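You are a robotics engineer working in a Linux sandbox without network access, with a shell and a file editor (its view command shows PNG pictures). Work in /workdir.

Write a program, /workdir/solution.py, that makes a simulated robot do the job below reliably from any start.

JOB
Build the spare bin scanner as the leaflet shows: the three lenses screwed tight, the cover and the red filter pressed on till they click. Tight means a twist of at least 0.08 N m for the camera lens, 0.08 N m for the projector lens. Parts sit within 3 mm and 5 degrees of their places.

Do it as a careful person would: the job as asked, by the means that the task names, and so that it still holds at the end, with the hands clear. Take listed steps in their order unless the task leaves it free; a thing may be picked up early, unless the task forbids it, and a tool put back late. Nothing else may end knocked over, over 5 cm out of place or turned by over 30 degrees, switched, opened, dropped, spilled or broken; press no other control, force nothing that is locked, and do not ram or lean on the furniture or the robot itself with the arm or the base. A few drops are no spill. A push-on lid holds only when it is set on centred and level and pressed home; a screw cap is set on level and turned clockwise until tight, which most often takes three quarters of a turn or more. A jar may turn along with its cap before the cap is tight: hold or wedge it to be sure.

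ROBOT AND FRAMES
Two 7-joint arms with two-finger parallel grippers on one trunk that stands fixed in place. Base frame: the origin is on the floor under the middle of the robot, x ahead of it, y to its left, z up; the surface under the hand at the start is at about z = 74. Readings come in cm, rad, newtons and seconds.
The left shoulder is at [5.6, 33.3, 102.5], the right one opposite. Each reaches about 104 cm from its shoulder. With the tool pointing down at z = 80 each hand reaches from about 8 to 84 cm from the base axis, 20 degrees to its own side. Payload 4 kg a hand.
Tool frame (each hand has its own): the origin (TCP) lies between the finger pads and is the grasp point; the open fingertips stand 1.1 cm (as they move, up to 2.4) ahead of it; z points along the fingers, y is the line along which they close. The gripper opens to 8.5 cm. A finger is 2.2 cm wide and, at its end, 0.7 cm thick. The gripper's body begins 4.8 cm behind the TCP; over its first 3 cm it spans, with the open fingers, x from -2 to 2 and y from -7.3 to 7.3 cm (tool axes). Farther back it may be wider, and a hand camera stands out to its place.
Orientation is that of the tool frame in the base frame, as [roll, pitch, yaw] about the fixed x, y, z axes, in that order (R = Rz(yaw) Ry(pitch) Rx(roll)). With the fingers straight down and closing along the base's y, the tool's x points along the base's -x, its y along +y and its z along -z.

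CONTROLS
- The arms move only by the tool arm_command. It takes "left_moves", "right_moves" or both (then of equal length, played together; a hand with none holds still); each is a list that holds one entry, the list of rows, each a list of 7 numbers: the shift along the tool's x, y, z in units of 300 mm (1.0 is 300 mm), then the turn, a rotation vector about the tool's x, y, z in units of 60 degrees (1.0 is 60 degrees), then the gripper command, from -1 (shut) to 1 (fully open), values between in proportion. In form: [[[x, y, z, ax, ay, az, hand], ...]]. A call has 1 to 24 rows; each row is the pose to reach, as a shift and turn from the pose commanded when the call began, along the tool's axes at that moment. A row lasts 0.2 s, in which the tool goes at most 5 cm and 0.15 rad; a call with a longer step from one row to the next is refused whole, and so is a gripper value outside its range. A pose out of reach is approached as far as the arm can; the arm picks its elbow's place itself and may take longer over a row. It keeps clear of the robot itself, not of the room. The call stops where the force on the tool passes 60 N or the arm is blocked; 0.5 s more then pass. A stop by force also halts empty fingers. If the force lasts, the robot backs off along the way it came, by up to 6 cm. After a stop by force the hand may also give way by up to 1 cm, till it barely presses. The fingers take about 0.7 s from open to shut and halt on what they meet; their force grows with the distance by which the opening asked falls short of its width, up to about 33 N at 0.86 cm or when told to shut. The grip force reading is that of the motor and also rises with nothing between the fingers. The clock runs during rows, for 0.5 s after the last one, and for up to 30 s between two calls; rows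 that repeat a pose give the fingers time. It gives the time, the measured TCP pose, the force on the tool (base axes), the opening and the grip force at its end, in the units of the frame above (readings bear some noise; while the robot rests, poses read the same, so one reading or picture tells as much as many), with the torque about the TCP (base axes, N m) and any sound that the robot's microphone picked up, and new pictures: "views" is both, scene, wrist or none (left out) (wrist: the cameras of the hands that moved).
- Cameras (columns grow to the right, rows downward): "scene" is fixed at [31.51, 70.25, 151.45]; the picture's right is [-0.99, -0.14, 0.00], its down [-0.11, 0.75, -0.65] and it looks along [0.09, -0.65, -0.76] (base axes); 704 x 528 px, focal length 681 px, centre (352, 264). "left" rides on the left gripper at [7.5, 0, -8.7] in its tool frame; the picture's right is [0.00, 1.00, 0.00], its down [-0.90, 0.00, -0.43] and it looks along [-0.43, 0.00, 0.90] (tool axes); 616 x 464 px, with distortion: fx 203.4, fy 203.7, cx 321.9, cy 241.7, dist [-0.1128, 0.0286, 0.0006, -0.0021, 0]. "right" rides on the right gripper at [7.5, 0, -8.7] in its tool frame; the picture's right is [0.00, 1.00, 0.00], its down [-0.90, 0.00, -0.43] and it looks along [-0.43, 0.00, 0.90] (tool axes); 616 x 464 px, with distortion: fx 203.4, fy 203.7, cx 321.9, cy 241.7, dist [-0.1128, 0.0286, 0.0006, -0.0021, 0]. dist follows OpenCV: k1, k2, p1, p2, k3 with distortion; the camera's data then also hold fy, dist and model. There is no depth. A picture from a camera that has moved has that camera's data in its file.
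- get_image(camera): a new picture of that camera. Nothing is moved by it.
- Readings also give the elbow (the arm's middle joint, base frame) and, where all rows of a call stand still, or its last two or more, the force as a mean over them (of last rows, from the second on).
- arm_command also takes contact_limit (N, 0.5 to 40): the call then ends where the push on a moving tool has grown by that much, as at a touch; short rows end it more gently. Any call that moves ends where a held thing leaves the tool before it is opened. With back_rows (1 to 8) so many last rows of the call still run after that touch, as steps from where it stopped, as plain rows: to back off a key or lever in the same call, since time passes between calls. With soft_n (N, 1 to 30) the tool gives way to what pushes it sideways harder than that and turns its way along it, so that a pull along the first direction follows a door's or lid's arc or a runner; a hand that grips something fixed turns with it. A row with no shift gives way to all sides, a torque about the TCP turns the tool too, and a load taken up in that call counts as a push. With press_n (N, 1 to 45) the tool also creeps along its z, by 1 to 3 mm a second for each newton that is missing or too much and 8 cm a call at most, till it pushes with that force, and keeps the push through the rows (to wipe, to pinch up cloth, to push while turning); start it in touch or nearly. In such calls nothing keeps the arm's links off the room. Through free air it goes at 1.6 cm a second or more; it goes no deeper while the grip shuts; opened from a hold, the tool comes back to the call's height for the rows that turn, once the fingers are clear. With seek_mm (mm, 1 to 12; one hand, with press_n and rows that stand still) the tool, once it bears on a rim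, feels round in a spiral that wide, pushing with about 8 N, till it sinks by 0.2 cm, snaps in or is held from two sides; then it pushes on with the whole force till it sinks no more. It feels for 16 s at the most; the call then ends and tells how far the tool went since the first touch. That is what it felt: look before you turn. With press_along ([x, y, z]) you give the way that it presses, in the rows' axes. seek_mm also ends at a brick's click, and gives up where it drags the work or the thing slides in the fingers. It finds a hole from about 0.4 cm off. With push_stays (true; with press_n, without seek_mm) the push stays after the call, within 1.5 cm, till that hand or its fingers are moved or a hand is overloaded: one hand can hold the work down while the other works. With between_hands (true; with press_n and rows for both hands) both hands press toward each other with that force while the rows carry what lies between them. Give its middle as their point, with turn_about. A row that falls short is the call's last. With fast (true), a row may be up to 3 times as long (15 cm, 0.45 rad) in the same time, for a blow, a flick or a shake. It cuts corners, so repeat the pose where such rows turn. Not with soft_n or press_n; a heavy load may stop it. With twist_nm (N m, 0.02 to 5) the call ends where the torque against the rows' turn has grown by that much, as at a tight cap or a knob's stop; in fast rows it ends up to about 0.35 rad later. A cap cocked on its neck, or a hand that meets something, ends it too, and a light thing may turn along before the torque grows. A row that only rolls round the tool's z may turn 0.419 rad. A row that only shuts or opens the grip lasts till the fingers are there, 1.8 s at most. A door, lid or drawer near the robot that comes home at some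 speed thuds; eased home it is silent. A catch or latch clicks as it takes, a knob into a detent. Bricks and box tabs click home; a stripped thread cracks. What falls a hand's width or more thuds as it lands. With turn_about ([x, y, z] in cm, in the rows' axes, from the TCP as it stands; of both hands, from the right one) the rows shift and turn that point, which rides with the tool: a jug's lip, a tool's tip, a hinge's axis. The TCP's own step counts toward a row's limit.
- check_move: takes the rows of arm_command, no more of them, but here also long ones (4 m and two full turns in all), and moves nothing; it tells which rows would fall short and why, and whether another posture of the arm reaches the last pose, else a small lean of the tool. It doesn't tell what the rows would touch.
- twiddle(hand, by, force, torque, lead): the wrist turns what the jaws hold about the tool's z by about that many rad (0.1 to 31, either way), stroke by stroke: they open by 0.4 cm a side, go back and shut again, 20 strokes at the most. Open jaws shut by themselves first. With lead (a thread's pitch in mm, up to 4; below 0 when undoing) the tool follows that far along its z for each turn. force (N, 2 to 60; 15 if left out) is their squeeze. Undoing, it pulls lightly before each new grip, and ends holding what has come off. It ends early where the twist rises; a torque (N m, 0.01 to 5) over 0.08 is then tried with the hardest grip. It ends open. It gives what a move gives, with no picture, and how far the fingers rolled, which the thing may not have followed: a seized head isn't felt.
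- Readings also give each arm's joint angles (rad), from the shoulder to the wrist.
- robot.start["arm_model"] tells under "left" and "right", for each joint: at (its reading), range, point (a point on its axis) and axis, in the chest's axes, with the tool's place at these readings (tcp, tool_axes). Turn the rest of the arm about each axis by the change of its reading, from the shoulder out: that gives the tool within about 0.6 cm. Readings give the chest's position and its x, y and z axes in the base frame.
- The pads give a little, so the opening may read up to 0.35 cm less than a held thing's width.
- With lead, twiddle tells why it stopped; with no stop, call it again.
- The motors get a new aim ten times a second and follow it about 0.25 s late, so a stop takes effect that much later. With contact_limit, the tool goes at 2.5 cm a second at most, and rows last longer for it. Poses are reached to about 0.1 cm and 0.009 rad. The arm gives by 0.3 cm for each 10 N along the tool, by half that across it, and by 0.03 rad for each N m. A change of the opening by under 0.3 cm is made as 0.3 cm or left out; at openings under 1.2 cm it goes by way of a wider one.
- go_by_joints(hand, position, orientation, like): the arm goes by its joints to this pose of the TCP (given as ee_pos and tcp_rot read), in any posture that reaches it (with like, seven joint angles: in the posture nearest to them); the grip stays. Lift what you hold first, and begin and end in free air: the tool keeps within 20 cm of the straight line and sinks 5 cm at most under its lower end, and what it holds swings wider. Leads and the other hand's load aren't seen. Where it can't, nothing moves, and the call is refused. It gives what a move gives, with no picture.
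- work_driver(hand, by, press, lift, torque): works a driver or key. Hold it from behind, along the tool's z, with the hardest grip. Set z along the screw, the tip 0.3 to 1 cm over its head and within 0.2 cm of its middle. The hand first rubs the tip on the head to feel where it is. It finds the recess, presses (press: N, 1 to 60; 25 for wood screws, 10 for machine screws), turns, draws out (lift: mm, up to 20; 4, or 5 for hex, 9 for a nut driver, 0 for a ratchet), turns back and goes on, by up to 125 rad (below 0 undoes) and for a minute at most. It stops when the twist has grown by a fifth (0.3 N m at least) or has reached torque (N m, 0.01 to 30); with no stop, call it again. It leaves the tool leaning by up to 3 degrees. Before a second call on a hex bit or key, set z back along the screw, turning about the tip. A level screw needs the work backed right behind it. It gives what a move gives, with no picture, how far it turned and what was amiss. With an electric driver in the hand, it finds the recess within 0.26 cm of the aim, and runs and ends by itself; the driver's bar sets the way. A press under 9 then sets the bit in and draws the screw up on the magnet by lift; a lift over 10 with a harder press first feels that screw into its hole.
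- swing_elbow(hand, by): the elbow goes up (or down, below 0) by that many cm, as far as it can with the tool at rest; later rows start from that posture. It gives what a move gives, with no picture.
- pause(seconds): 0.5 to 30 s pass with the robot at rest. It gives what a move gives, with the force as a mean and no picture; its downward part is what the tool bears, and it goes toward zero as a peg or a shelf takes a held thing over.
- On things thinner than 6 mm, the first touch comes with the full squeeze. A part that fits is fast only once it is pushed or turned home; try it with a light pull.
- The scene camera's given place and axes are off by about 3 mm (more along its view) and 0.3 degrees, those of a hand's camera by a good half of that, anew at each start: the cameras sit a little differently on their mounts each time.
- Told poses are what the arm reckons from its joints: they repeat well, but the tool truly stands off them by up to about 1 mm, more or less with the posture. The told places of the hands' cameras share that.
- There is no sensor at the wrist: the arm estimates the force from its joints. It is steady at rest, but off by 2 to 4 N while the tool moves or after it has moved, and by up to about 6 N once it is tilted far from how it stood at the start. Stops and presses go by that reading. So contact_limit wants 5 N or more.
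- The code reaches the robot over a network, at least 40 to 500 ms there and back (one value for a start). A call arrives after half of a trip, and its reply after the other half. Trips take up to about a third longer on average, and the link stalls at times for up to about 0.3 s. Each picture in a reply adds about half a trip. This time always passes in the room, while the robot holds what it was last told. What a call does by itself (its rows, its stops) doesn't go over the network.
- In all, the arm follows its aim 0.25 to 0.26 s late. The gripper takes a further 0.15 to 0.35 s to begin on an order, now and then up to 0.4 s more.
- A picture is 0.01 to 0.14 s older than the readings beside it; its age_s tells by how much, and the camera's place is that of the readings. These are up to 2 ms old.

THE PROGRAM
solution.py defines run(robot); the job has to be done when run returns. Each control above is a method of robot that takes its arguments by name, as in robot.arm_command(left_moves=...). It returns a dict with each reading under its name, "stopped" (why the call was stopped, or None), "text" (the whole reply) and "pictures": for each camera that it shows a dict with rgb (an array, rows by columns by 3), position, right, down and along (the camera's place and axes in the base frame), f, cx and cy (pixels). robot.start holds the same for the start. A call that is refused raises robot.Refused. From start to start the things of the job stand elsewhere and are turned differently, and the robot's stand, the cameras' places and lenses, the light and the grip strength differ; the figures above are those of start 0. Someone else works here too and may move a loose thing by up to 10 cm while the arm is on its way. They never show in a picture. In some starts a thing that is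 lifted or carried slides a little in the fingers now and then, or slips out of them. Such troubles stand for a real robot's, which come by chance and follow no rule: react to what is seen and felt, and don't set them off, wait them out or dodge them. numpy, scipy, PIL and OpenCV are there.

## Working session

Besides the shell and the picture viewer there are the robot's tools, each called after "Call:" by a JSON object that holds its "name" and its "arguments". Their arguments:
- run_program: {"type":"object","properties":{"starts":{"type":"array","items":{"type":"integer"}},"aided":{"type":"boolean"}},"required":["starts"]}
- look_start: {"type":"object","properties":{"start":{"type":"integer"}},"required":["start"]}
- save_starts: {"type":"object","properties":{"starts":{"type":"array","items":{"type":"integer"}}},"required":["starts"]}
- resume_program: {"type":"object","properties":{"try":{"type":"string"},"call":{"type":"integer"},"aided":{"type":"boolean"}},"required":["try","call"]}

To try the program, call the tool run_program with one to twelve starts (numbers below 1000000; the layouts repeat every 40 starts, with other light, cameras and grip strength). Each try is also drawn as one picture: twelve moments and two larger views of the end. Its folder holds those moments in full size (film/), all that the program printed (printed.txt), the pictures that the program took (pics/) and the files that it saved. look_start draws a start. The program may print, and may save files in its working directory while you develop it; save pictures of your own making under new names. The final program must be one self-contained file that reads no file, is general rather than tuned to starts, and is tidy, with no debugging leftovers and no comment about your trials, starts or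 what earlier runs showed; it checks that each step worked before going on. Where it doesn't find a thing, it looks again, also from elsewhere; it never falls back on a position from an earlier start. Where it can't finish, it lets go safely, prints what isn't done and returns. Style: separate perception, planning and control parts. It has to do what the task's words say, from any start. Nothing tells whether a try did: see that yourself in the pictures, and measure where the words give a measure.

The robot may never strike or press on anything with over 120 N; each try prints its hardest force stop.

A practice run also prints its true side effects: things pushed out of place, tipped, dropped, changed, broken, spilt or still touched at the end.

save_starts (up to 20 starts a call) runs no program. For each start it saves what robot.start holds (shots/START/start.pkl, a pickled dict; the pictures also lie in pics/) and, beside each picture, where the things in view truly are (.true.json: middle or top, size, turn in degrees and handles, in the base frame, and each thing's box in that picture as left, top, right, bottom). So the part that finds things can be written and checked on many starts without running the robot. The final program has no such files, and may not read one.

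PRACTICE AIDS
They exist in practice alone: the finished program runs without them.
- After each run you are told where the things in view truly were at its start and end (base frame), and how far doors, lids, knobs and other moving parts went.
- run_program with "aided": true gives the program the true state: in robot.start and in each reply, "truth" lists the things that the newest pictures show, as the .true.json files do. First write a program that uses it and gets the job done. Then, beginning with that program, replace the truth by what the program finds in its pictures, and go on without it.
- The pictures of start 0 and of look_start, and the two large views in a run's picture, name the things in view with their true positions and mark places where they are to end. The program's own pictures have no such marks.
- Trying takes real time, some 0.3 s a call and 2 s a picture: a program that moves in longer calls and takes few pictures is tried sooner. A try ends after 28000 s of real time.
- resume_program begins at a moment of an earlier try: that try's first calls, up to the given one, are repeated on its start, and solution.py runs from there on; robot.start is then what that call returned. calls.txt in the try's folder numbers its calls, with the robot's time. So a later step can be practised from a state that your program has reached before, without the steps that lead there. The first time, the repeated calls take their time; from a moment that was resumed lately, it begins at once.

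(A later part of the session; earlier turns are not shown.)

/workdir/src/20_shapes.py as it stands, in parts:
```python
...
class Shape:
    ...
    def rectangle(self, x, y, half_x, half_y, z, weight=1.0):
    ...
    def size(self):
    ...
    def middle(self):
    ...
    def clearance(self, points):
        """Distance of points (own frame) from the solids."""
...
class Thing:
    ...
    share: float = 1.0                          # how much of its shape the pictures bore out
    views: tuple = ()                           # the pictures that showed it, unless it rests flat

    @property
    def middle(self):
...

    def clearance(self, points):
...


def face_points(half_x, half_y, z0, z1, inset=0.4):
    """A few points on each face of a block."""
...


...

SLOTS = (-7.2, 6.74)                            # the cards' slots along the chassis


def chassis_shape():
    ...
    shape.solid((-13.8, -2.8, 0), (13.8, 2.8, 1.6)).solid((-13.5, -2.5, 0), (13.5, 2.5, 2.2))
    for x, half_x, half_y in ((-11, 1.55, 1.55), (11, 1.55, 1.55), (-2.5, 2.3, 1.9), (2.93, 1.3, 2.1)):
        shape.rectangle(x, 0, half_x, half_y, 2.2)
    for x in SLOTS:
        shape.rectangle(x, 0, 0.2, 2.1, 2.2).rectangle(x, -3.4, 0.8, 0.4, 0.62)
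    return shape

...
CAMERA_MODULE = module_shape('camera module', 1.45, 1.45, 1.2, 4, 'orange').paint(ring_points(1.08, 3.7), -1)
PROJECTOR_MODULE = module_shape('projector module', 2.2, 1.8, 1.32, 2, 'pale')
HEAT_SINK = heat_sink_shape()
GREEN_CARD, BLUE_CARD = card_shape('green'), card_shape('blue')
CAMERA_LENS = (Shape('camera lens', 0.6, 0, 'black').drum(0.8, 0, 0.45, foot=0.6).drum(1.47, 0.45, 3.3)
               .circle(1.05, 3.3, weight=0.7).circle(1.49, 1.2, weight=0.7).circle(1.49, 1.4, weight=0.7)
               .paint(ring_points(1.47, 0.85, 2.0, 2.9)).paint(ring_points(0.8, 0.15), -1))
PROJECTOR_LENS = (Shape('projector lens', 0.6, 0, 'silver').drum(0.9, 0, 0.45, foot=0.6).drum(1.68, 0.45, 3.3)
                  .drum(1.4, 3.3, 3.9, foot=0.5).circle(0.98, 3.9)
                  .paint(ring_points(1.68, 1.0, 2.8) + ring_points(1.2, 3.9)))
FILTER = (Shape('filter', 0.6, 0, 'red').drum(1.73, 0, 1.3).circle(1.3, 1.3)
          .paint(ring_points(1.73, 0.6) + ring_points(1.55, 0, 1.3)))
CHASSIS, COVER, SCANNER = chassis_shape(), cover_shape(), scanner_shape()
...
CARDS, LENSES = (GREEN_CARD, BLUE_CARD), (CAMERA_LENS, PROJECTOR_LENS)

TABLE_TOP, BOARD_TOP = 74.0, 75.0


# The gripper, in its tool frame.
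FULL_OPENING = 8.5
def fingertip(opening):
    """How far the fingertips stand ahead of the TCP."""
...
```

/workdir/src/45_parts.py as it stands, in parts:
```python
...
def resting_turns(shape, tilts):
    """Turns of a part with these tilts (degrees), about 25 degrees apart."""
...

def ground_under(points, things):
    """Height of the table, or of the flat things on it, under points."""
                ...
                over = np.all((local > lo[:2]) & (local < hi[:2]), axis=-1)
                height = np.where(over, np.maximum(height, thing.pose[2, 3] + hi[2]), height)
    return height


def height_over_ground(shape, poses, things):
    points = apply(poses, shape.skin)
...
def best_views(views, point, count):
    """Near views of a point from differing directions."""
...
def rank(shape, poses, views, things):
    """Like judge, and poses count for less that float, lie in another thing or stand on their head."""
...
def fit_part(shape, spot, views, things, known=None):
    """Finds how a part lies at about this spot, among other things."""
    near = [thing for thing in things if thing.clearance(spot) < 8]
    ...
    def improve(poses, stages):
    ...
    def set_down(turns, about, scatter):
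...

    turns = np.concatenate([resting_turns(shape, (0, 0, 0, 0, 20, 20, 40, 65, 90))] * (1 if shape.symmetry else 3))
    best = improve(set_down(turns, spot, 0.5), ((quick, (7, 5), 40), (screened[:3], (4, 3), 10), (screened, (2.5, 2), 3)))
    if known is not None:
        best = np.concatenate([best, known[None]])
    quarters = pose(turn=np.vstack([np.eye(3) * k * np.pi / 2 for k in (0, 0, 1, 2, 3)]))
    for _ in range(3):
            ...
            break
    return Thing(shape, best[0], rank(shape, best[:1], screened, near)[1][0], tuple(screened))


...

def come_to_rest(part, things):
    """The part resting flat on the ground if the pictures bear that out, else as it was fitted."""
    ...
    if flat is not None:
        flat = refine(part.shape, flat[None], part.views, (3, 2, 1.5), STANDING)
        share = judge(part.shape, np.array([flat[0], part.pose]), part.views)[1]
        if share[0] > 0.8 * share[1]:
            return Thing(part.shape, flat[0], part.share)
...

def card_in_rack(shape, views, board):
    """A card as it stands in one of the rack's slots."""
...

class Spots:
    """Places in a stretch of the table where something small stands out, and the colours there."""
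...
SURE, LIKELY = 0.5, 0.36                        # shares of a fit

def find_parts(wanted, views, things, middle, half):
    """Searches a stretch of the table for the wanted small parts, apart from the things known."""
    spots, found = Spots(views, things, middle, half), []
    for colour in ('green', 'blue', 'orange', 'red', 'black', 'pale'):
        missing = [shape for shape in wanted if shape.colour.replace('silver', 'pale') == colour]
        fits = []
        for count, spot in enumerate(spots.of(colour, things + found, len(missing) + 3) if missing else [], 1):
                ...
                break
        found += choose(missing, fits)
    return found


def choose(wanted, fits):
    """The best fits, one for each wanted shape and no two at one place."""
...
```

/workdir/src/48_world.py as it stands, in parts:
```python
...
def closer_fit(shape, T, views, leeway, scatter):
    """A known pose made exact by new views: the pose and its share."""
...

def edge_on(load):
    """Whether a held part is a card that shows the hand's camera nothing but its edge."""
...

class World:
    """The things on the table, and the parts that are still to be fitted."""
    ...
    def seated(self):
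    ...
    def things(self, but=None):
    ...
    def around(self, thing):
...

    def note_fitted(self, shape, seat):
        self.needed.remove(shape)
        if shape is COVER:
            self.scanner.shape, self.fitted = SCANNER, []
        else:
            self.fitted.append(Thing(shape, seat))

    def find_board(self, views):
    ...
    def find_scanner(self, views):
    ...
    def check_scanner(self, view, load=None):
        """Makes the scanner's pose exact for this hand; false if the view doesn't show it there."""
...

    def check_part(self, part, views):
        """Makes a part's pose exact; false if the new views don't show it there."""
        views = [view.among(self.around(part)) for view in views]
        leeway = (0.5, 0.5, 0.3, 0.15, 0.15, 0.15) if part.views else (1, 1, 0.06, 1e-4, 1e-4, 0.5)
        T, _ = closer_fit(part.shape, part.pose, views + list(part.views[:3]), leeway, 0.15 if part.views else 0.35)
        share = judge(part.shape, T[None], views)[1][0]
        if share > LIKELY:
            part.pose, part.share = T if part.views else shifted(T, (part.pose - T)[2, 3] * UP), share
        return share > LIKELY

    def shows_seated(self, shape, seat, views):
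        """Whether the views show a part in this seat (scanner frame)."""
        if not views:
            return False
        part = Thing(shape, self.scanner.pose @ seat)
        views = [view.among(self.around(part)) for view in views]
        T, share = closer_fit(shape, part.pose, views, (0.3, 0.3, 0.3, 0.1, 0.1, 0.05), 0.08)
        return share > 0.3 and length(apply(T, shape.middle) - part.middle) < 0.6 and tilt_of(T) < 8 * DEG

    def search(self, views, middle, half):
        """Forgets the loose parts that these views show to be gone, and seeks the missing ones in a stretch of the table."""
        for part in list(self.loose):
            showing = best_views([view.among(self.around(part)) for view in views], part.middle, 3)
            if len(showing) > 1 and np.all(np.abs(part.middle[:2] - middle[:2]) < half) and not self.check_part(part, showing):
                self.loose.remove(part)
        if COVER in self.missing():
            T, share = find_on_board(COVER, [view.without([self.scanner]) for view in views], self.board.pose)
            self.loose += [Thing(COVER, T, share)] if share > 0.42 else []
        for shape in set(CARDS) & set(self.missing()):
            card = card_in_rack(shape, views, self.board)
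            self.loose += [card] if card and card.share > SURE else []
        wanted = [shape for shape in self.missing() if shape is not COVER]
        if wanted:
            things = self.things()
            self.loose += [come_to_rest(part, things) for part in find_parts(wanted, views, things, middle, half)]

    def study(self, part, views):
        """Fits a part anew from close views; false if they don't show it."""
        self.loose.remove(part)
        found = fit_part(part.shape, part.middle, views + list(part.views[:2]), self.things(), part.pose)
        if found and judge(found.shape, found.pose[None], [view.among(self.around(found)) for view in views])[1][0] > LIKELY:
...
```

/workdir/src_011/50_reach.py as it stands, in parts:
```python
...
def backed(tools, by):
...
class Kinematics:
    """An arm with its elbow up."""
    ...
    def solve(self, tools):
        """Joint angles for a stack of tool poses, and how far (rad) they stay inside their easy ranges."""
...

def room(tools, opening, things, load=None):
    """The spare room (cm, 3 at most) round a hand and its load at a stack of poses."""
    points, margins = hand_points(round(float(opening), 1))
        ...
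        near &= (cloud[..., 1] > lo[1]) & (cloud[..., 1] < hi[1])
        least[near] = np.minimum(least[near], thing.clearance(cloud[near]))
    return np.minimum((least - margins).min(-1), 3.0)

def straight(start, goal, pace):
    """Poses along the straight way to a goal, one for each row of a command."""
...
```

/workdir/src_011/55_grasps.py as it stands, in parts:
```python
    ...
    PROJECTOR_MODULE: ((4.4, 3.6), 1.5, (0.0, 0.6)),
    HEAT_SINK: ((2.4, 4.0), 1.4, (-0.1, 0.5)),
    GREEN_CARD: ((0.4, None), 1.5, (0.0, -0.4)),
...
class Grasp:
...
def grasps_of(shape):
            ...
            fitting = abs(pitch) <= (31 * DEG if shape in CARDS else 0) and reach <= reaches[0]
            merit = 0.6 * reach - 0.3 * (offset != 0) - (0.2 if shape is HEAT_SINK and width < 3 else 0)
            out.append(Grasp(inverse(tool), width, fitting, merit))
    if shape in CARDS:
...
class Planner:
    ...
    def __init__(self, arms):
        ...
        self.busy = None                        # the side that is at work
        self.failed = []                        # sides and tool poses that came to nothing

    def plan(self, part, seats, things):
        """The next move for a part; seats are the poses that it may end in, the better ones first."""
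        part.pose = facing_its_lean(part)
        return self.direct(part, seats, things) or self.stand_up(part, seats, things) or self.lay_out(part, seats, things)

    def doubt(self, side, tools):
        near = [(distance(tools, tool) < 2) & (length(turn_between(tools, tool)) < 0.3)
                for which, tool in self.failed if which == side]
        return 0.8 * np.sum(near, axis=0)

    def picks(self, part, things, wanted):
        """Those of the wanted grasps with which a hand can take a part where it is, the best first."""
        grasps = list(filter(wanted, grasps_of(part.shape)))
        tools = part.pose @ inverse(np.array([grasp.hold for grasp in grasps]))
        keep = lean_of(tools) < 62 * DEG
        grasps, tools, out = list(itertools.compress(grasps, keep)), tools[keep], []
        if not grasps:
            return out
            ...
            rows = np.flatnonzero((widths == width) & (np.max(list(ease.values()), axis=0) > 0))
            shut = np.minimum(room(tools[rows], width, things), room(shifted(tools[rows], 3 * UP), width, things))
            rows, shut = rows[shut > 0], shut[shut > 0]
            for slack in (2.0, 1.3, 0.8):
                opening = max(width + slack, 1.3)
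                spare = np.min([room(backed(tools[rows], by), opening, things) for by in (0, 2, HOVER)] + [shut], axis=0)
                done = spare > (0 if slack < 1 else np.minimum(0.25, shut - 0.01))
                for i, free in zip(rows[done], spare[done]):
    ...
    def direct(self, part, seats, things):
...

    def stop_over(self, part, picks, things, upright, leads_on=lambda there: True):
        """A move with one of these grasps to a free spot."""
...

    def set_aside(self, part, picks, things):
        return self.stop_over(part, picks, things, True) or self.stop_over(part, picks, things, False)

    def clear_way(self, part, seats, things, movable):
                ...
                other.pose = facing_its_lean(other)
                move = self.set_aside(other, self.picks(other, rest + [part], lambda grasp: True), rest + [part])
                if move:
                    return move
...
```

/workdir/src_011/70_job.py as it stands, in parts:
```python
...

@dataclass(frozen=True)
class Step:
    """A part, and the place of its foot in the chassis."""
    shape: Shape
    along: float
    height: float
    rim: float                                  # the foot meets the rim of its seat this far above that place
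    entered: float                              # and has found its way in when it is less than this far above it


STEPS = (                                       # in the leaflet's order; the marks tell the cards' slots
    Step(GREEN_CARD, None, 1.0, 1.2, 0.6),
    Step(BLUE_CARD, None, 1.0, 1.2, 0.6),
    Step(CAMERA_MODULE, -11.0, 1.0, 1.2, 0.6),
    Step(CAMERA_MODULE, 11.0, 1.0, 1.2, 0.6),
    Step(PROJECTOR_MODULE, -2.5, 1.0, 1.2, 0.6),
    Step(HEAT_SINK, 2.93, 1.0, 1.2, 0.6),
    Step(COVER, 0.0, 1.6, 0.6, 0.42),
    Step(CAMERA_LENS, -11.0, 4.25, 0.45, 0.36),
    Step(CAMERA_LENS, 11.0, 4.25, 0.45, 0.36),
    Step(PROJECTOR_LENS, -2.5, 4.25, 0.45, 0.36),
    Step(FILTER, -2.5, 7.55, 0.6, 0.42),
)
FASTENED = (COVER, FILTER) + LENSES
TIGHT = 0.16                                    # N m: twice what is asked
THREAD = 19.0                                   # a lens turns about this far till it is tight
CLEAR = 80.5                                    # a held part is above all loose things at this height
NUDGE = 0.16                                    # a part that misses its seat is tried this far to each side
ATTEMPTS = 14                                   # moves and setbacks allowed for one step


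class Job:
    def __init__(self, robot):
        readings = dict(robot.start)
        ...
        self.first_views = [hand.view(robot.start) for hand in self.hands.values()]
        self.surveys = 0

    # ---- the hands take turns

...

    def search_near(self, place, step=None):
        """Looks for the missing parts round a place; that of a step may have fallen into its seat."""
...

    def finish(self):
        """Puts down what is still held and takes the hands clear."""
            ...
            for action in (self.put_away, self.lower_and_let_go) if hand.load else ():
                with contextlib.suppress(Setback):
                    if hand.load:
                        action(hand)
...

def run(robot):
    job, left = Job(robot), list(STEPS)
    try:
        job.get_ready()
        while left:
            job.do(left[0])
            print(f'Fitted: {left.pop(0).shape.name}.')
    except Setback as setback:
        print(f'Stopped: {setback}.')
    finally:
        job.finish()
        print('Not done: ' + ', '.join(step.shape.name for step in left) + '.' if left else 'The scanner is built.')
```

```bash
cd /workdir && python3 - <<'E'
import re
def sub(f,a,b,n=1):
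    s=open(f).read(); assert s.count(a)>=1,(f,a); 
    assert n!=1 or s.count(a)==1,(f,a,s.count(a))
    open(f,'w').write(s.replace(a,b))
f='src/20_shapes.py'
sub(f,'''    views: tuple = ()                           # the pictures that showed it, unless it rests flat
''','''    resting: bool = True                        # it is known to stand or lie flat
    views: tuple = ()                           # the close pictures in which it was studied
    placed: bool = False                        # it was felt to be in its seat, but is not fast yet
''')
sub(f,'''SLOTS = (-7.2, 6.74)                            # the cards' slots along the chassis
''','''SLOTS = (-7.2, 6.74)                            # the cards' slots along the chassis
POCKETS = [(-11, 1.55, 1.55), (11, 1.55, 1.55), (-2.5, 2.3, 1.9), (2.93, 1.3, 2.1)] + [(x, 0.2, 2.1) for x in SLOTS]
''')
sub(f,'''    for x, half_x, half_y in ((-11, 1.55, 1.55), (11, 1.55, 1.55), (-2.5, 2.3, 1.9), (2.93, 1.3, 2.1)):
        shape.rectangle(x, 0, half_x, half_y, 2.2)
    for x in SLOTS:
        shape.rectangle(x, 0, 0.2, 2.1, 2.2).rectangle(x, -3.4, 0.8, 0.4, 0.62)
''','''    for x, half_x, half_y in POCKETS:
        shape.rectangle(x, 0, half_x, half_y, 2.2)
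    for x in SLOTS:
        shape.rectangle(x, -3.4, 0.8, 0.4, 0.62)
''')
sub(f,'''def face_points(''','''def stands_in_slot(part):
    return part.shape in CARDS and part.resting and tilt_of(part.pose) < 10 * DEG


def face_points(''')

f='src/45_parts.py'
sub(f,'''def ground_under(points, things):''','''def likely_turns(shape, known, chance):
    """Turns from which to begin a fit; the cover is too long to turn much as it falls."""
    if shape is not COVER:
        return np.concatenate([resting_turns(shape, (0, 0, 0, 0, 20, 20, 40, 65, 90))] * (1 if shape.symmetry else 3))
    leans = chance.normal(0, (0.4, 0.05, 0), (300, 3)) * chance.integers(0, 2, (300, 1))
    return pose(turn=np.outer(chance.normal(yaw_of(known), 0.1, 300), UP)) @ pose(turn=leans)


def ground_under(points, things):''')
sub(f,'''                height = np.where(over, np.maximum(height, thing.pose[2, 3] + hi[2]), height)
''','''                height = np.where(over, np.maximum(height, thing.pose[2, 3] + hi[2]), height)
            for x, half_x, half_y in POCKETS if thing.shape is CHASSIS else ():
                over = np.all(np.abs(local - (x, 0)) < (half_x + 0.2, half_y + 0.2), axis=-1)
                height = np.where(over, thing.pose[2, 3] + 1.0, height)
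''')
sub(f,'''    """Finds how a part lies at about this spot, among other things."""''','''    """Finds how a part lies at about this spot, among other things; a pose that it is known to have had helps."""''')
sub(f,'''    turns = np.concatenate([resting_turns(shape, (0, 0, 0, 0, 20, 20, 40, 65, 90))] * (1 if shape.symmetry else 3))
    best = improve(set_down(turns, spot, 0.5), ((quick, (7, 5), 40), (screened[:3], (4, 3), 10), (screened, (2.5, 2), 3)))
    if known is not None:
        best = np.concatenate([best, known[None]])
''','''    poses = set_down(likely_turns(shape, known, chance), spot, 2.0 if shape is COVER else 0.5)
    best = improve(poses, ((quick, (7, 5), 40), (screened[:3], (4, 3), 10), (screened, (2.5, 2), 3)))
    if known is not None:
        best = np.concatenate([best, known[None]])
''')
sub(f,'''    return Thing(shape, best[0], rank(shape, best[:1], screened, near)[1][0], tuple(screened))
''','''    fit = Thing(shape, best[0], rank(shape, best[:1], screened, near)[1][0], resting=False)
    return come_to_rest(fit, screened, things)
''')
sub(f,'''def come_to_rest(part, things):''','''def come_to_rest(part, views, things):''')
sub(f,'''        flat = refine(part.shape, flat[None], part.views, (3, 2, 1.5), STANDING)
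        share = judge(part.shape, np.array([flat[0], part.pose]), part.views)[1]
''','''        flat = refine(part.shape, flat[None], views, (3, 2, 1.5), STANDING)
        share = judge(part.shape, np.array([flat[0], part.pose]), views)[1]
''')
s=open(f).read()
a=s.index('def card_in_rack'); b=s.index('class Spots')
s=s[:a]+'''def blueness(card, views):
    """Above zero if a card at this pose looks blue, below zero if it looks green."""
    samples, total, weights = GREEN_CARD.patches[GREEN_CARD.patches[:, 6] > 0], 0.0, 1.0
    for view in views:
        points = apply(card, samples[:, :3])
        weight = ramp(np.sum(unit(view.eye - points) * (samples[:, 3:6] @ card[:3, :3].T), -1), 0.1, 0.5) * view.sees(points)
        _, green, blue = view.colours(view.project(points)).T
        total, weights = total + weight @ ((blue - green) / (blue + green) - 0.04), weights + weight.sum()
    return total / weights


def cards_in_rack(views, board):
    """The cards that stand in the rack's slots."""
    slots = board.pose @ pose([(-27.2, y, 1.0) for y in (6.0, -4.0)])
    views = [view.among([board]) for view in best_views(views, slots[:, :3, 3].mean(0), 4)]
    if not views:
        return []
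    slots = refine(GREEN_CARD, slots, views, (3, 2, 1.5), (0.3, 0.3, 0.001, 1e-4, 1e-4, 0.03))
    share = np.maximum(*(judge(shape, slots, views)[1] for shape in CARDS))
    blue = np.array([blueness(slot, views) for slot in slots]) * (share > SURE)
    return [Thing(BLUE_CARD if blue[i] > blue[1 - i] else GREEN_CARD, slots[i], share[i]) for i in (0, 1) if share[i] > SURE]


'''+s[b:]
s=s.replace('''def find_parts(wanted, views, things, middle, half):
    """Searches a stretch of the table for the wanted small parts, apart from the things known."""
    spots, found = Spots(views, things, middle, half), []
    for colour in ('green', 'blue', 'orange', 'red', 'black', 'pale'):
        missing = [shape for shape in wanted if shape.colour.replace('silver', 'pale') == colour]
''','''def find_parts(wanted, views, things, middle, half, hints):
    """Searches a stretch of the table for the wanted small parts, apart from the things known; hints are likely poses."""
    spots, found = Spots(views, things, middle, half), []
    for colour in ('green', 'blue', 'orange', 'red', 'black', 'pale'):
        missing = [shape for shape in wanted if shape.colour.replace('silver', 'pale') == colour]
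''')
s=s.replace('''                break
        found += choose(missing, fits)
    return found
''','''                break
        found += choose(missing, fits + fit_hints(missing, hints, views, things + found))
    return found


def find_cover(views, things, board, scanner, hints):
    """The cover, flat on the board or else as it may have fallen."""
    T, share = find_on_board(COVER, [view.without([scanner]) for view in views], board.pose)
    fits = [Thing(COVER, T, share)] + fit_hints([COVER], hints, views, things)
    return choose([COVER], [fit for fit in fits if fit.share > 0.42])


def fit_hints(wanted, hints, views, things):
    return list(filter(None, (fit_part(hint.shape, hint.middle, views, things, hint.pose) for hint in hints if hint.shape in wanted)))
''')
open(f,'w').write(s)

f='src/48_world.py'
s=open(f).read()
a=s.index('def edge_on'); b=s.index('class World')
s=s[:a]+s[b:]
a=s.index('    def check_part')
s=s[:a]+'''    def check_part(self, part, views):
        """Makes a part's pose exact; false if the new views don't show it there."""
        views, earlier = ([view.among(self.around(part)) for view in some] for some in (views, part.views))
        leeway = (1, 1, 0.06, 1e-4, 1e-4, 0.5) if part.resting else (0.5, 0.5, 0.3, 0.15, 0.15, 0.15)
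        T, _ = closer_fit(part.shape, part.pose, views + earlier, leeway, 0.15 if earlier else 0.35)
        share = judge(part.shape, T[None], views)[1][0]
        if share > LIKELY:
            part.pose, part.share = shifted(T, part.resting * (part.pose - T)[2, 3] * UP), share
        return share > LIKELY

    def study(self, part, views):
        """Fits a part anew from close views; None if they don't show it."""
        self.loose.remove(part)
        found = part if stands_in_slot(part) else fit_part(part.shape, part.middle, views, self.things(), part.pose)
        if not (views and found and found.share > LIKELY and self.check_part(found, views)):
            return None
        found.views = tuple(views)
        self.loose.append(found)
        return found

    def plainly_seated(self, part, view):
        """Whether one view leaves no doubt that a part has this pose."""
        T, share = closer_fit(part.shape, part.pose, [view.among(self.around(part))], (0.3, 0.3, 0.3, 0.1, 0.1, 0.05), 0.08)
        return share > 0.62 and agree(part, T, 0.4, 4 * DEG)

    def best_seen_seated(self, part, views):
        """Whether of all poses near by, this one explains the views best."""
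        found = fit_part(part.shape, part.middle, views, self.things(), part.pose)
        return bool(found) and found.share > LIKELY and agree(part, found.pose, 0.6, (15 if part.shape in CARDS else 9) * DEG)

    def search(self, views, middle, half, hints=()):
        """Forgets the loose parts that these views show to be gone, and seeks the missing ones in a stretch of the table."""
        for part in list(self.loose):
            showing = best_views([view.among(self.around(part)) for view in views], part.middle, 3)
            if len(showing) > 1 and np.all(np.abs(part.middle[:2] - middle[:2]) < half) and not self.check_part(part, showing):
                self.loose.remove(part)
        if COVER in self.missing():
            self.loose += find_cover(views, self.things(), self.board, self.scanner, hints)
        if set(CARDS) & set(self.missing()):
            self.loose += [card for card in cards_in_rack(views, self.board) if card.shape in self.missing()
                           and all(other.clearance(card.middle) > 0.1 for other in self.loose)]
        wanted = [shape for shape in self.missing() if shape is not COVER]
        if wanted:
            self.loose += find_parts(wanted, views, self.things(), middle, half, hints)

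'''
s=s.replace('''class World:''','''def agree(part, T, within, tilt):
    """Whether a fitted pose is about that of an upright part."""
    return length(apply(T, part.shape.middle) - part.middle) < within and tilt_of(T) < tilt


class World:''')
open(f,'w').write(s)

f='src/55_grasps.py'
sub(f,'''    HEAT_SINK: ((2.4, 4.0), 1.4, (-0.1, 0.5)),''','''    HEAT_SINK: ((2.4, 4.0), 1.4, (-0.1, 0.5)),''')
sub(f,'''            merit = 0.6 * reach - 0.3 * (offset != 0) - (0.2 if shape is HEAT_SINK and width < 3 else 0)
''','''            telling = shape is HEAT_SINK and width < 3          # this width tells whether it stands or lies
            merit = 0.6 * reach - 0.3 * (offset != 0) + 0.6 * telling
''')
sub(f,'''        self.failed = []                        # sides and tool poses that came to nothing

    def plan(self, part, seats, things):
        """The next move for a part; seats are the poses that it may end in, the better ones first."""
        part.pose = facing_its_lean(part)
        return self.direct(part, seats, things) or self.stand_up(part, seats, things) or self.lay_out(part, seats, things)
''','''        self.failed = []                        # sides and tool poses that came to nothing
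        self.berth = 0.0                        # extra room between the fingers and other parts

    def next_move(self, part, seats, things, movable):
        """The next move toward fitting a part in one of the poses that its seat allows."""
        troubled = any(length(tool[:3, 3] - part.middle) < 4 for _, tool in self.failed)
        for self.berth in (0.5, 0.2, 0.0) if troubled else (0.2, 0.0):
            move = self.plan(part, seats, things) or self.clear_way(part, seats, things, movable)
            if move:
                return move
        return None

    def plan(self, part, seats, things):
        part.pose = facing_its_lean(part)
        if stands_in_slot(part):
            return self.direct(part, seats, things)
        detours = (self.lay_out, self.stand_up) if part.shape in CARDS else (self.stand_up, self.lay_out)
        return next(filter(None, (way(part, seats, things) for way in (self.direct,) + detours)), None)
''')
sub(f,'''        grasps = list(filter(wanted, grasps_of(part.shape)))
''','''        grasps = [grasp for grasp in grasps_of(part.shape) if wanted(grasp) and not (grasp.sink and stands_in_slot(part))]
''')
sub(f,'''            shut = np.minimum(room(tools[rows], width, things), room(shifted(tools[rows], 3 * UP), width, things))
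''','''            shut = np.minimum(*(room(shifted(tools[rows], by * UP), width, things, berth=self.berth) for by in (0, 3)))
''')
sub(f,'''                spare = np.min([room(backed(tools[rows], by), opening, things) for by in (0, 2, HOVER)] + [shut], axis=0)
''','''                spare = np.min([room(backed(tools[rows], by), opening, things, berth=self.berth) for by in (0, 2, HOVER)]
                               + [shut], axis=0)
''')
sub(f,'''    def set_aside(self, part, picks, things):
        return self.stop_over(part, picks, things, True) or self.stop_over(part, picks, things, False)
''','''    def set_aside(self, part, picks, things, leads_on=lambda there: True):
        return self.stop_over(part, picks, things, True, leads_on) or self.stop_over(part, picks, things, False, leads_on)
''')
sub(f,'''    def stop_over(self, part, picks, things, upright, leads_on=lambda there: True):''','''    def stop_over(self, part, picks, things, upright, leads_on):''')
sub(f,'''                move = self.set_aside(other, self.picks(other, rest + [part], lambda grasp: True), rest + [part])
''','''                move = self.set_aside(other, self.picks(other, rest + [part], lambda grasp: True), rest + [part],
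                                      lambda there: self.plan(part, seats, rest + [there]))
''')
f='src/50_reach.py'
sub(f,'''def room(tools, opening, things, load=None):
    """The spare room (cm, 3 at most) round a hand and its load at a stack of poses."""''','''def room(tools, opening, things, load=None, berth=0.0):
    """The spare room (cm, 3 at most) round a hand and its load at a stack of poses, less a berth round small parts."""''')
sub(f,'''        least[near] = np.minimum(least[near], thing.clearance(cloud[near]))
''','''        least[near] = np.minimum(least[near], thing.clearance(cloud[near]) - berth * (thing.shape.size.max() < 5))
''')
E
cat > src/60_control.py <<'E'
# ======================================================================
# Control: one hand
# ======================================================================

class Setback(Exception):
    """Something did not go as planned."""


class Lost(Setback):
    """A part is not where it should be; it was last known in this pose."""

    def __init__(self, why, part):
        super().__init__(f'the {part.shape.name} {why}')
        self.part = part


class Hand:
    def __init__(self, robot, side, readings):
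        self.robot, self.side, self.readings = robot, side, readings
        chest = pose(readings['chest position'])
        chest[:3, :3] = np.transpose(readings['chest axes'])
        self.arm, self.camera = Kinematics(readings['arm_model'][side], chest), Camera()
        self.aim, self.opening = self.tool, FULL_OPENING        # as last commanded
        self.load, self.width = None, 0.0                       # the held part, in the tool frame
        self.clicked = False                                    # something snapped home since the last grip

    @property
    def tool(self):
        turn = Rotation.from_euler('xyz', self.readings[f'{self.side}_tcp_rot']).as_rotvec()
        return pose(self.readings[f'{self.side}_ee_pos'], turn)

    @property
    def gap(self):
        return self.readings[f'{self.side}_finger_gap']

    @property
    def held(self):
        """The pose of the held part."""
        return self.tool @ self.load.pose

    def view(self, reply):
        return View(reply['pictures'][self.side], self.tool, self.gap, self.camera)

    def call(self, control, **arguments):
        try:
            reply = getattr(self.robot, control)(**arguments)
        except self.robot.Refused as refusal:
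            raise Setback(f'{control} was refused: {refusal}') from refusal
        self.readings.update(reply)
        self.clicked |= 'snap' in str(reply.get('heard'))
        return reply

    def command(self, poses, **options):
        """One call that takes the tool through these poses."""
        steps = inverse(self.aim) @ poses
        grip = np.full(len(poses), np.clip(2 * self.opening / FULL_OPENING - 1, -1, 1))
        rows = np.c_[steps[:, :3, 3] / 30, rotation_vector(steps[:, :3, :3]) / (60 * DEG), grip]
        reply = self.call('arm_command', **{f'{self.side}_moves': [rows.tolist()]}, **options)
        self.aim = poses[-1] if not reply['stopped'] and self.is_at(poses[-1], 0.18, 0.016) else self.tool
        if self.load and ('left the tool' in str(reply['stopped']) or self.gap < max(self.width - 1.2, 0.1)):
            part, self.load = Thing(self.load.shape, self.held), None
            raise Lost('slipped out of the fingers', part)
        return reply

    def is_at(self, goal, within, angle):
        return distance(self.tool, goal) < within and length(turn_between(self.tool, goal)) < angle

    def expect(self, goal, within, angle):
        if not self.is_at(goal, within, angle):
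            raise Setback(f'the {self.side} hand did not get where it was sent')

    def still(self, rows, **options):
        return self.command(np.tile(self.aim, (rows, 1, 1)), **options)

    def follow(self, poses, look=False):
        """Moves through free air; with look, gives the view from the end."""
        poses = np.concatenate([poses, poses[-1:]]) if look else poses
        for chunk in np.array_split(poses, -(-len(poses) // 22)):
            last = look and len(poses) == len(chunk)
            poses = poses[len(chunk):]
            reply = self.command(chunk, **({'views': 'wrist'} if last else {}))
            if reply['stopped']:
                raise Setback(reply['stopped'])
            self.expect(chunk[-1], 3.0, 0.12)
        return self.view(reply) if look else None

    def move(self, goal, look=False, pace=2.5):
        return self.follow(straight(self.aim, goal, pace), look)

    def travel(self, goal, things, look=False):
        opening = self.width if self.load else max(self.opening, self.gap)
        view = self.follow(route(self.arm, self.aim, goal, opening, things, self.load), look)
        if not self.is_at(goal, 0.6, 0.04):
            view = self.move(goal, look)
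        self.expect(goal, 0.6, 0.04)
        return view

    def creep(self, goal, enough, by_way_of=None, limit=8.0, pace=0.5):
        """Moves slowly toward a pose until something is felt; true if it got near enough."""
        poses = straight(self.aim, goal, pace)
        if by_way_of is not None:
            poses = np.concatenate([straight(self.aim, by_way_of, 0.8), straight(by_way_of, goal, pace)])
        for _ in range(4):                                      # the force reading is rough while the arm moves
            before = self.tool
            self.command(poses[:24], contact_limit=limit)
            if distance(self.tool, goal) < enough or distance(self.tool, before) < 0.25:
                break
            poses = straight(self.aim, goal, min(pace, 0.25))
        return distance(self.tool, goal) < enough

    def settle(self, goal, lever):
        """Brings the tool to a pose, rolled so exactly that a point this far from its axis is within half a mm."""
        self.move(goal, pace=1.5)
        for _ in range(4):
            miss = turn_between(self.tool, goal)
            if abs(miss[2]) * lever < 0.05:
                break
            aim = shifted(turned(self.aim, 0.8 * miss), (goal - self.aim)[:3, 3])
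            self.command(np.array([aim @ pose((0, 0, -0.4), (0, 0, 0.03)), aim]))   # the arm ignores very small steps
        self.expect(goal, 0.4, 0.04)

    def press(self, force):
        """Presses straight down."""
        self.still(7, press_n=force, press_along=(-self.aim[2, :3]).tolist())
        self.aim = shifted(self.tool, -0.05 * force * UP)       # the arm gave by so much

    def set_fingers(self, opening):
        self.opening = opening
        aim = self.aim
        self.still(3)
        self.aim = aim

    def grip(self, shape, hold, width):
        """Shuts the fingers on a part of this width."""
        self.set_fingers(0.0)
        if not -0.38 < self.gap - width < 0.28 or self.gap < 0.1:
            raise Lost('is not between the fingers as it should be', Thing(shape, self.tool @ hold))
        self.load, self.width, self.clicked = Thing(shape, hold), self.gap, False

    def let_go(self):
        self.load = None
        self.set_fingers(min(max(self.gap + SLACK, 1.3), FULL_OPENING))

    def back_off(self, by=4.0, look=False):
        return self.move(backed(self.tool, by), look, pace=2.0)

    def lift(self, by):
        self.move(shifted(self.tool, by * UP), pace=1.5)

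    def lift_clear(self, height):
        """Lifts the held part, unless its lowest point is already this high."""
        by = height - apply(self.held, self.load.shape.corners)[:, 2].min()
        if by > 0.3:
            self.lift(by)

    def turn_screw(self, by, torque):
        """Turns what stands between the fingers by one stroke and lets go; gives how far, and whether the twist was reached."""
        reply = self.call('twiddle', hand=self.side, by=by, torque=torque, lead=10 * PITCH, force=25)
        self.aim, self.opening, self.load = self.tool, self.gap, None
        return abs(reply.get('fingers rolled', 0.0)), 'torque asked' in str(reply['stopped'])

    def is_wound_up(self):
        """Whether the arm has got into quite another posture than the one that the plans reckon with."""
        return np.abs(self.arm.solve(self.tool[None])[0][0] - self.readings[f'{self.side}_joint angles']).max() > 1.5

    def unwind(self, goal):
        """Goes by its joints to a pose in free air, with the elbow up."""
        like = self.arm.solve(goal[None])[0][0]
        self.call('go_by_joints', hand=self.side, position=goal[:3, 3].tolist(), like=like.tolist(),
                  orientation=Rotation.from_matrix(goal[:3, :3]).as_euler('xyz').tolist())
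        self.aim = self.tool


E
python3 - <<'E'
f='/workdir/src/20_shapes.py'
s=open(f).read()
s=s.replace('''TABLE_TOP, BOARD_TOP = 74.0, 75.0
''','''TABLE_TOP, BOARD_TOP = 74.0, 75.0
PITCH = 0.1                                     # of the lenses' threads
''')
open(f,'w').write(s)
E
```

```text
(no output)
```

```bash
cd /workdir && python3 - <<'E'
def sub(f,a,b):
    s=open(f).read(); assert s.count(a)==1,(f,a,s.count(a))
    open(f,'w').write(s.replace(a,b))
sub('src/20_shapes.py','''PITCH = 0.1                                     # of the lenses' threads
''','')
f='src/60_control.py'
sub(f,'lead=10 * PITCH','lead=1.0')
sub(f,'''        self.move(goal, pace=1.5)
        for _ in range(4):''','''        top, over = (shifted(T, UP * max(other[2, 3] - T[2, 3], 0)) for T, other in ((self.aim, goal), (goal, self.aim)))
        self.follow(np.concatenate([straight(self.aim, top, 1.5), straight(top, over, 2.0), straight(over, goal, 1.5)]))
        for _ in range(4):''')
sub(f,'''        """Brings the tool to a pose, rolled so exactly that a point this far from its axis is within half a mm."""''',
'''        """Goes up, across and down to a pose near by, rolled so exactly that a point on this lever is within half a mm."""''')
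sub(f,'self.still(7, press_n','self.still(9, press_n')
sub(f,'''class Lost(Setback):''','''class Stuck(Exception):
    """The job cannot go on."""


class Lost(Setback):''')
f='src/55_grasps.py'
sub(f,'''    def doubt(self, side, tools):''','''    @contextlib.contextmanager
    def trying(self, side, tool):
        """Remembers a tool pose if the work with it ends in trouble."""
        self.failed.append((side, tool))
        yield
        self.failed.pop()

    def doubt(self, side, tools):''')
f='src/48_world.py'
sub(f,'''        if not (views and found and found.share > LIKELY and self.check_part(found, views)):
            return None
        found.views = tuple(views)
        self.loose.append(found)
        return found
''','''        if not (views and found and found.share > LIKELY and self.check_part(found, views)):
            return False
        if found.shape in CARDS and (blueness(found.pose, views) > 0) != (found.shape is BLUE_CARD):
            return False
        found.views = tuple(views)
        self.loose.append(found)
        return True
''')
sub(f,'''"""Fits a part anew from close views; None if they don't show it."""''','''"""Fits a part anew from close views; false if they don't show it."""''')
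sub(f,'''        if share > LIKELY:
            self.scanner.pose, self.scanner.share = flat_pose(T[0, 3], T[1, 3], BOARD_TOP, yaw_of(T)), share
        return share > LIKELY
''','''        if share > SURE:
            self.scanner.pose, self.scanner.share = flat_pose(T[0, 3], T[1, 3], BOARD_TOP, yaw_of(T)), share
        return share > SURE
''')
sub(f,'''    def note_fitted(self, shape, seat):
        self.needed.remove(shape)
        if shape is COVER:
            self.scanner.shape, self.fitted = SCANNER, []
        else:
            self.fitted.append(Thing(shape, seat))
''','''    def scanner_top(self):
        return max(apply(thing.pose, thing.shape.corners)[:, 2].max() for thing in [self.scanner] + self.seated())

    def note_fitted(self, part):
        self.needed.remove(part.shape)
        if part.shape is COVER:
            self.scanner.shape, self.fitted = SCANNER, []
        else:
            self.fitted.append(Thing(part.shape, inverse(self.scanner.pose) @ part.pose))
''')
sub(f,'''class World:''','''def well_known(part):
    """Whether a part can be gripped without a study; cards and the heat sink look much alike in other poses."""
    return bool(part.views) or part.resting and part.shape not in CARDS + (HEAT_SINK,)


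class World:''')

f='src/70_job.py'
s=open(f).read()
a=s.index('@dataclass(frozen=True)'); b=s.index('class Job:')
s=s[:a]+'''@dataclass(frozen=True)
class Step:
    """A part, and the place of its foot in the chassis."""
    shape: Shape
    along: float
    height: float
    rim: float                                  # the foot is felt to meet the rim of its seat this far above that place
    entered: float                              # and has found its way in when it is less than this far above it


STEPS = (                                       # in the leaflet's order; the marks tell the cards' slots
    Step(GREEN_CARD, None, 1.0, 1.15, 0.7),
    Step(BLUE_CARD, None, 1.0, 1.15, 0.7),
    Step(CAMERA_MODULE, -11.0, 1.0, 1.15, 0.7),
    Step(CAMERA_MODULE, 11.0, 1.0, 1.15, 0.7),
    Step(PROJECTOR_MODULE, -2.5, 1.0, 1.15, 0.7),
    Step(HEAT_SINK, 2.93, 1.0, 1.15, 0.7),
    Step(COVER, 0.0, 1.6, 0.5, 0.34),
    Step(CAMERA_LENS, -11.0, 4.25, 0.4, 0.7),
    Step(CAMERA_LENS, 11.0, 4.25, 0.4, 0.7),
    Step(PROJECTOR_LENS, -2.5, 4.25, 0.4, 0.7),
    Step(FILTER, -2.5, 7.55, 0.5, 0.34),
)
TIGHT = 0.16                                    # N m: twice what is asked
CLEAR = 80.5                                    # a held part is above all loose things at this height
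ATTEMPTS = 24                                   # looks, moves and setbacks allowed for one step

# Where a part is tried beside its seat: along the fingers' width, in which its hold is less sure, and across it.
NUDGES = 0.17 * np.array([(0, 0), (1, 0), (-1, 0), (0, 0), (0, 1), (0, -1), (2, 0), (-2, 0), (0, 0),
                          (1, 1), (-1, -1), (1, -1), (-1, 1), (3, 0), (-3, 0), (4, 0), (-4, 0)])


'''+s[b:]
s=s.replace('''        self.surveys = 0

''','''        self.surveys, self.done = 0, []

''')
a=s.index('    def search_near'); b=s.index('    def finish')
s=s[:a]+'''    def search_near(self, part, seat):
        """Looks for the missing parts round the place where one was last known; it may have fallen into its seat."""
        place = np.r_[part.middle[:2], BOARD_TOP + 1]
        hints = [Thing(part.shape, seat)] if length((seat[:3, 3] - place)[:2]) < 5 else []
        views = self.look_round(place, height=15)
        if views:
            self.world.search(views, place, (15, 15), hints + [part] * (part.shape is COVER))

    def find_scanner_again(self):
        before = self.world.scanner.pose
        self.world.find_scanner(self.look_round(self.world.scanner.middle, height=17))
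        if distance(before, self.world.scanner.pose) > 0.4:
            raise Setback('the scanner has moved')

    def choose_part(self, shape, seat):
        """A loose part of this shape: one that lies on the scanner, else an upright one near the seat."""
        for _ in range(4):
            parts = [part for part in self.world.loose if part.shape is shape]
            if parts:
                return min(parts, key=lambda part: length(part.middle - seat[:3, 3]) + 50 * tilt_of(part.pose)
                           - 200 * (self.world.scanner.clearance(part.middle) < 2.5))
            self.survey()
        raise Stuck(f'no {shape.name} was found')

    def study(self, part):
        if not self.world.study(part, self.look_round(part.middle, height=10)):
            raise Lost('is not where it seemed to be', part)

    # ---- moving parts

    def take(self, move):
        """Grips a part; false if a close look showed that the grasp needs to be planned anew."""
        hand, part, grasp = self.use(move.grasp.side), move.part, move.grasp
        planned, hand.opening = grasp.tool(part.pose), grasp.opening
        with self.planner.trying(hand.side, planned):
            view = hand.travel(backed(planned, HOVER), self.world.things(), look=True)
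        if not self.world.check_part(part, [view]):
            self.world.loose.remove(part)
            raise Lost('is no longer where it was', part)
        tool = grasp.tool(part.pose)
        if room(tool[None], grasp.opening, self.world.things(but=part))[0] < -0.1 or length(turn_between(tool, planned)) > 0.2:
            return False
        self.world.loose.remove(part)
        with self.planner.trying(hand.side, tool):
            if not hand.creep(shifted(tool, -grasp.sink * UP), 0.4 + grasp.sink, backed(tool, HOVER - 1.5)):
                raise Lost('could not be reached', part)
            hand.grip(part.shape, shifted(grasp.hold, (inverse(hand.tool) @ tool)[:3, 3] * (1, 0, 1)), grasp.width)
        return True

    def set_down(self, hand, target):
        """Leaves the held part on a free spot."""
        shape, tool = hand.load.shape, target @ inverse(hand.load.pose)
        with self.planner.trying(hand.side, tool):
            hand.travel(shifted(tool, 4.0 * UP), self.world.things())
            hand.creep(shifted(tool, -0.5 * UP), 0.75, limit=6.0, pace=0.3)
            if hand.held[2, 3] > target[2, 3] + 1.3:
                raise Lost('met something on its way down', Thing(shape, target))
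        self.world.loose.append(Thing(shape, target, resting=False))
        hand.let_go()
        hand.back_off(HOVER)

    def put_away(self, hand):
        """Sets the held part down wherever there is room."""
        hand.lift_clear(CLEAR)
        move = self.planner.set_aside(Thing(hand.load.shape, hand.held), [self.grasp_of(hand)], self.world.things())
        if move is None:
            raise Stuck(f'there is no place to put the {hand.load.shape.name} down')
        self.set_down(hand, move.target)

    @staticmethod
    def grasp_of(hand):
        return Grasp(hand.load.pose, hand.width, True, side=hand.side)

    # ---- fitting parts

    def line_up(self, hand, step, seat):
        """Holds the part over its seat (scanner frame) and looks at the scanner from there; false if it is not seen well."""
        over = self.world.scanner.pose @ seat
        over[2, 3] = max(over[2, 3] + step.rim + 1.8, self.world.scanner_top() + 1.3)
        if step.shape is COVER:                 # it would hide the chassis
            over = shifted(over, over[:3, 1] * np.copysign(7.0, (inverse(over) @ hand.held)[1, 3]))
        view = hand.travel(over @ inverse(hand.load.pose), self.world.things(), look=True)
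        return self.world.check_scanner(view, hand.load)

    def lower(self, hand, step, target):
        """Lowers the held part toward a pose till it touches; gives how far above that pose it is."""
        hand.settle(shifted(target, UP * (step.rim + 0.9)) @ inverse(hand.load.pose), step.shape.size.max() / 2)
        hand.creep(shifted(hand.aim, UP * (target[2, 3] - 0.5 - (hand.aim @ hand.load.pose)[2, 3])), step.entered + 0.5,
                   limit=6.0, pace=0.15)
        return hand.held[2, 3] - target[2, 3]

    def insert(self, hand, step, seat):
        """Lowers the held part into its seat, at need a little to each side; false if it does not go in."""
        if not self.line_up(hand, step, seat):
            self.find_scanner_again()
            self.line_up(hand, step, seat)
        for nudge in NUDGES @ unit(hand.aim[:3, :2].T * (1, 1, 0)):
            height = self.lower(hand, step, shifted(self.world.scanner.pose @ seat, nudge))
            if height < step.entered:
                return True
            if height > step.rim + 0.1:         # it has slid down in the fingers
                hand.load.pose = inverse(hand.tool) @ shifted(hand.held, UP * (step.rim - height))
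        return False

    def fit(self, hand, step, target):
        """Takes the held part to its seat and leaves it there."""
        seat = inverse(self.world.scanner.pose) @ target
        if not self.insert(hand, step, seat):
            hand.lift_clear(self.world.scanner_top() + 1.3)
            self.find_scanner_again()
            self.put_away(hand)
            raise Setback(f'the {step.shape.name} did not go into its seat')
        self.secure(hand, step, self.world.scanner.pose @ seat)

    def secure(self, hand, step, target):
        """Makes sure of the part that the hand holds in its seat."""
        work = self.screw_tight if step.shape in LENSES else self.press_home if step.shape in (COVER, FILTER) else self.leave
        part = Thing(step.shape, target, placed=True)
        self.world.loose.append(part)
        sure = work(hand, part)
        self.world.loose.remove(part)
        if not sure:
            raise Lost('is not home in its seat', part)
        self.world.note_fitted(part)
        self.done.append(step)
        self.get_clear(hand)

    def leave(self, hand, part):
        """Lets go of a part that only stands in its seat; true if it is then seen there."""
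        hand.let_go()
        view = hand.back_off(6.5, look=True)
        if part.shape not in CARDS and self.world.plainly_seated(part, view):
            return True
        return self.world.best_seen_seated(part, self.look_round(part.middle, height=10))

    def press_home(self, hand, part):
        """Presses a part on till it clicks: by the grip, or else with the fingertips on its top."""
        hand.load = None
        for force in (24, 29):
            if not hand.clicked:
                hand.press(force)
        hand.let_go()
        opening, along = (2.7, 0.0) if part.shape is FILTER else (0.0, 0.8)
        over = tool_down(apply(part.pose, (along, 0, part.shape.size[2] + fingertip(opening) + 1.2)), yaw_of(hand.aim @ DOWN))
        for force in (32, 44):
            if not hand.clicked:
                hand.settle(over, 0.0)
                hand.set_fingers(opening)
                hand.press(force)
        return hand.clicked

    def screw_tight(self, hand, lens):
        """Turns a lens that stands in its socket till two strokes in a row have met the twist."""
        centred = tool_down(apply(lens.pose, UP * (1.5 + fingertip(hand.width))), yaw_of(hand.aim @ DOWN))
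        if length((hand.tool - centred)[:2, 3]) > 0.12 or lean_of(hand.tool) > 1.5 * DEG:
            hand.let_go()
            hand.move(centred)
        stops = 0
        for by in [np.pi / 2] + [STROKE] * 15:  # after a quarter turn the next grip centres the lens
            stops = stops + 1 if hand.turn_screw(by, TIGHT) else 0
            if stops == 2:
                return True
            hand.move(centred)
        return False

    # ---- the steps

    def seats(self, step):
        along = self.world.slots[step.shape] if step.along is None else step.along
        count = step.shape.symmetry or 12
        return self.world.scanner.pose @ pose((along, 0, step.height), np.outer(np.arange(count) * 2 * np.pi / count, UP))

    def advance(self, step):
        """Takes one look or makes one move toward a step's end."""
        hand, seats = self.hands[self.planner.busy], self.seats(step)
        if hand.load:
            part = Thing(hand.load.shape, hand.held)
            move = part.shape is step.shape and self.planner.to_seat(part, [self.grasp_of(hand)], seats, self.world.things())
            return self.fit(hand, step, move.target) if move else self.put_away(hand)
        part = self.choose_part(step.shape, seats[0])
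        if not well_known(part):
            return self.study(part)
        movable = [other for other in self.world.loose if other is not part and other.shape not in CARDS]
        move = self.planner.next_move(part, seats, self.world.things(but=part), movable)
        if move is None:
            self.world.loose.remove(part)
            raise Lost('cannot be gripped as it seems to lie', part)
        if not well_known(move.part):
            return self.study(move.part)
        if not self.take(move):
            return None
        hand = self.hands[move.grasp.side]
        if move.part.placed and move.final:
            return self.secure(hand, step, move.part.pose)
        hand.lift(3.0)
        return self.fit(hand, step, move.target) if move.final else self.set_down(hand, move.target)

    def get_clear(self, hand):
        if hand.load:
            hand.lift_clear(CLEAR)
            return
        if hand.opening == 0 and hand.gap > 0.1:
            hand.let_go()
        if hand.tool[2, 3] < 86:
            hand.back_off(5.0)

    def recover(self, step, setback):
        """Gets the hand clear after a setback, and looks for what was lost."""
        hand = self.hands[self.planner.busy]
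        self.get_clear(hand)
        if hand.is_wound_up():
            hand.lift(max(97 - hand.tool[2, 3], 0))
            hand.unwind(hand.aim)
        if isinstance(setback, Lost):
            self.search_near(setback.part, self.seats(step)[0] if setback.part.shape is step.shape else setback.part.pose)

    def do(self, step):
        setback = None
        for _ in range(ATTEMPTS):
            try:
                if setback:
                    self.recover(step, setback)
                setback = None
                if step not in self.done:
                    self.advance(step)
                if step in self.done:
                    return
            except Setback as trouble:
                print(f'Setback: {trouble}.')
                setback = trouble
        raise Stuck(f'the {step.shape.name} could not be fitted')

'''+s[b:]
a=s.index('def run(robot)')
s=s[:a]+'''def run(robot):
    job = Job(robot)
    try:
        job.get_ready()
        for step in STEPS:
            job.do(step)
            print(f'Fitted: {step.shape.name}.')
    except (Setback, Stuck) as trouble:
        print(f'Stopped: {trouble}.')
    finally:
        job.finish()
        left = [step.shape.name for step in STEPS if step not in job.done]
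        print('Not done: ' + ', '.join(left) + '.' if left else 'The scanner is built.')
'''
s=s.replace("with contextlib.suppress(Setback):\n                    if hand.load","with contextlib.suppress(Setback, Stuck):\n                    if hand.load")
open(f,'w').write(s)
f='src/60_control.py'
sub(f,'''        """Turns what stands between the fingers by one stroke and lets go; gives how far, and whether the twist was reached."""''','''        """Turns what stands between the fingers by one stroke and lets go; true if the twist was reached."""''')
sub(f,'''        return abs(reply.get('fingers rolled', 0.0)), 'torque asked' in str(reply['stopped'])''','''        return 'torque asked' in str(reply['stopped'])''')
E
tools/build.sh; sed -n '/def finish/,/^def run/p' src/70_job.py
```

```text
    def finish(self):
        """Puts down what is still held and takes the hands clear."""
        for hand in self.hands.values():
            for action in (self.put_away, self.lower_and_let_go) if hand.load else ():
                with contextlib.suppress(Setback, Stuck):
                    if hand.load:
                        action(hand)
            with contextlib.suppress(Setback):
                if hand.side == self.planner.busy:
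                    hand.back_off()
                    self.park(hand)

    def lower_and_let_go(self, hand):
        spots = free_spots(self.world.things(), hand.held[:3, 3], CAMERA_MODULE)
        if len(spots):
            hand.travel(shifted(hand.aim, spots[0, :3] + 6 * UP - hand.held[:3, 3]), self.world.things())
        hand.press(6)
        hand.let_go()


def run(robot):
```

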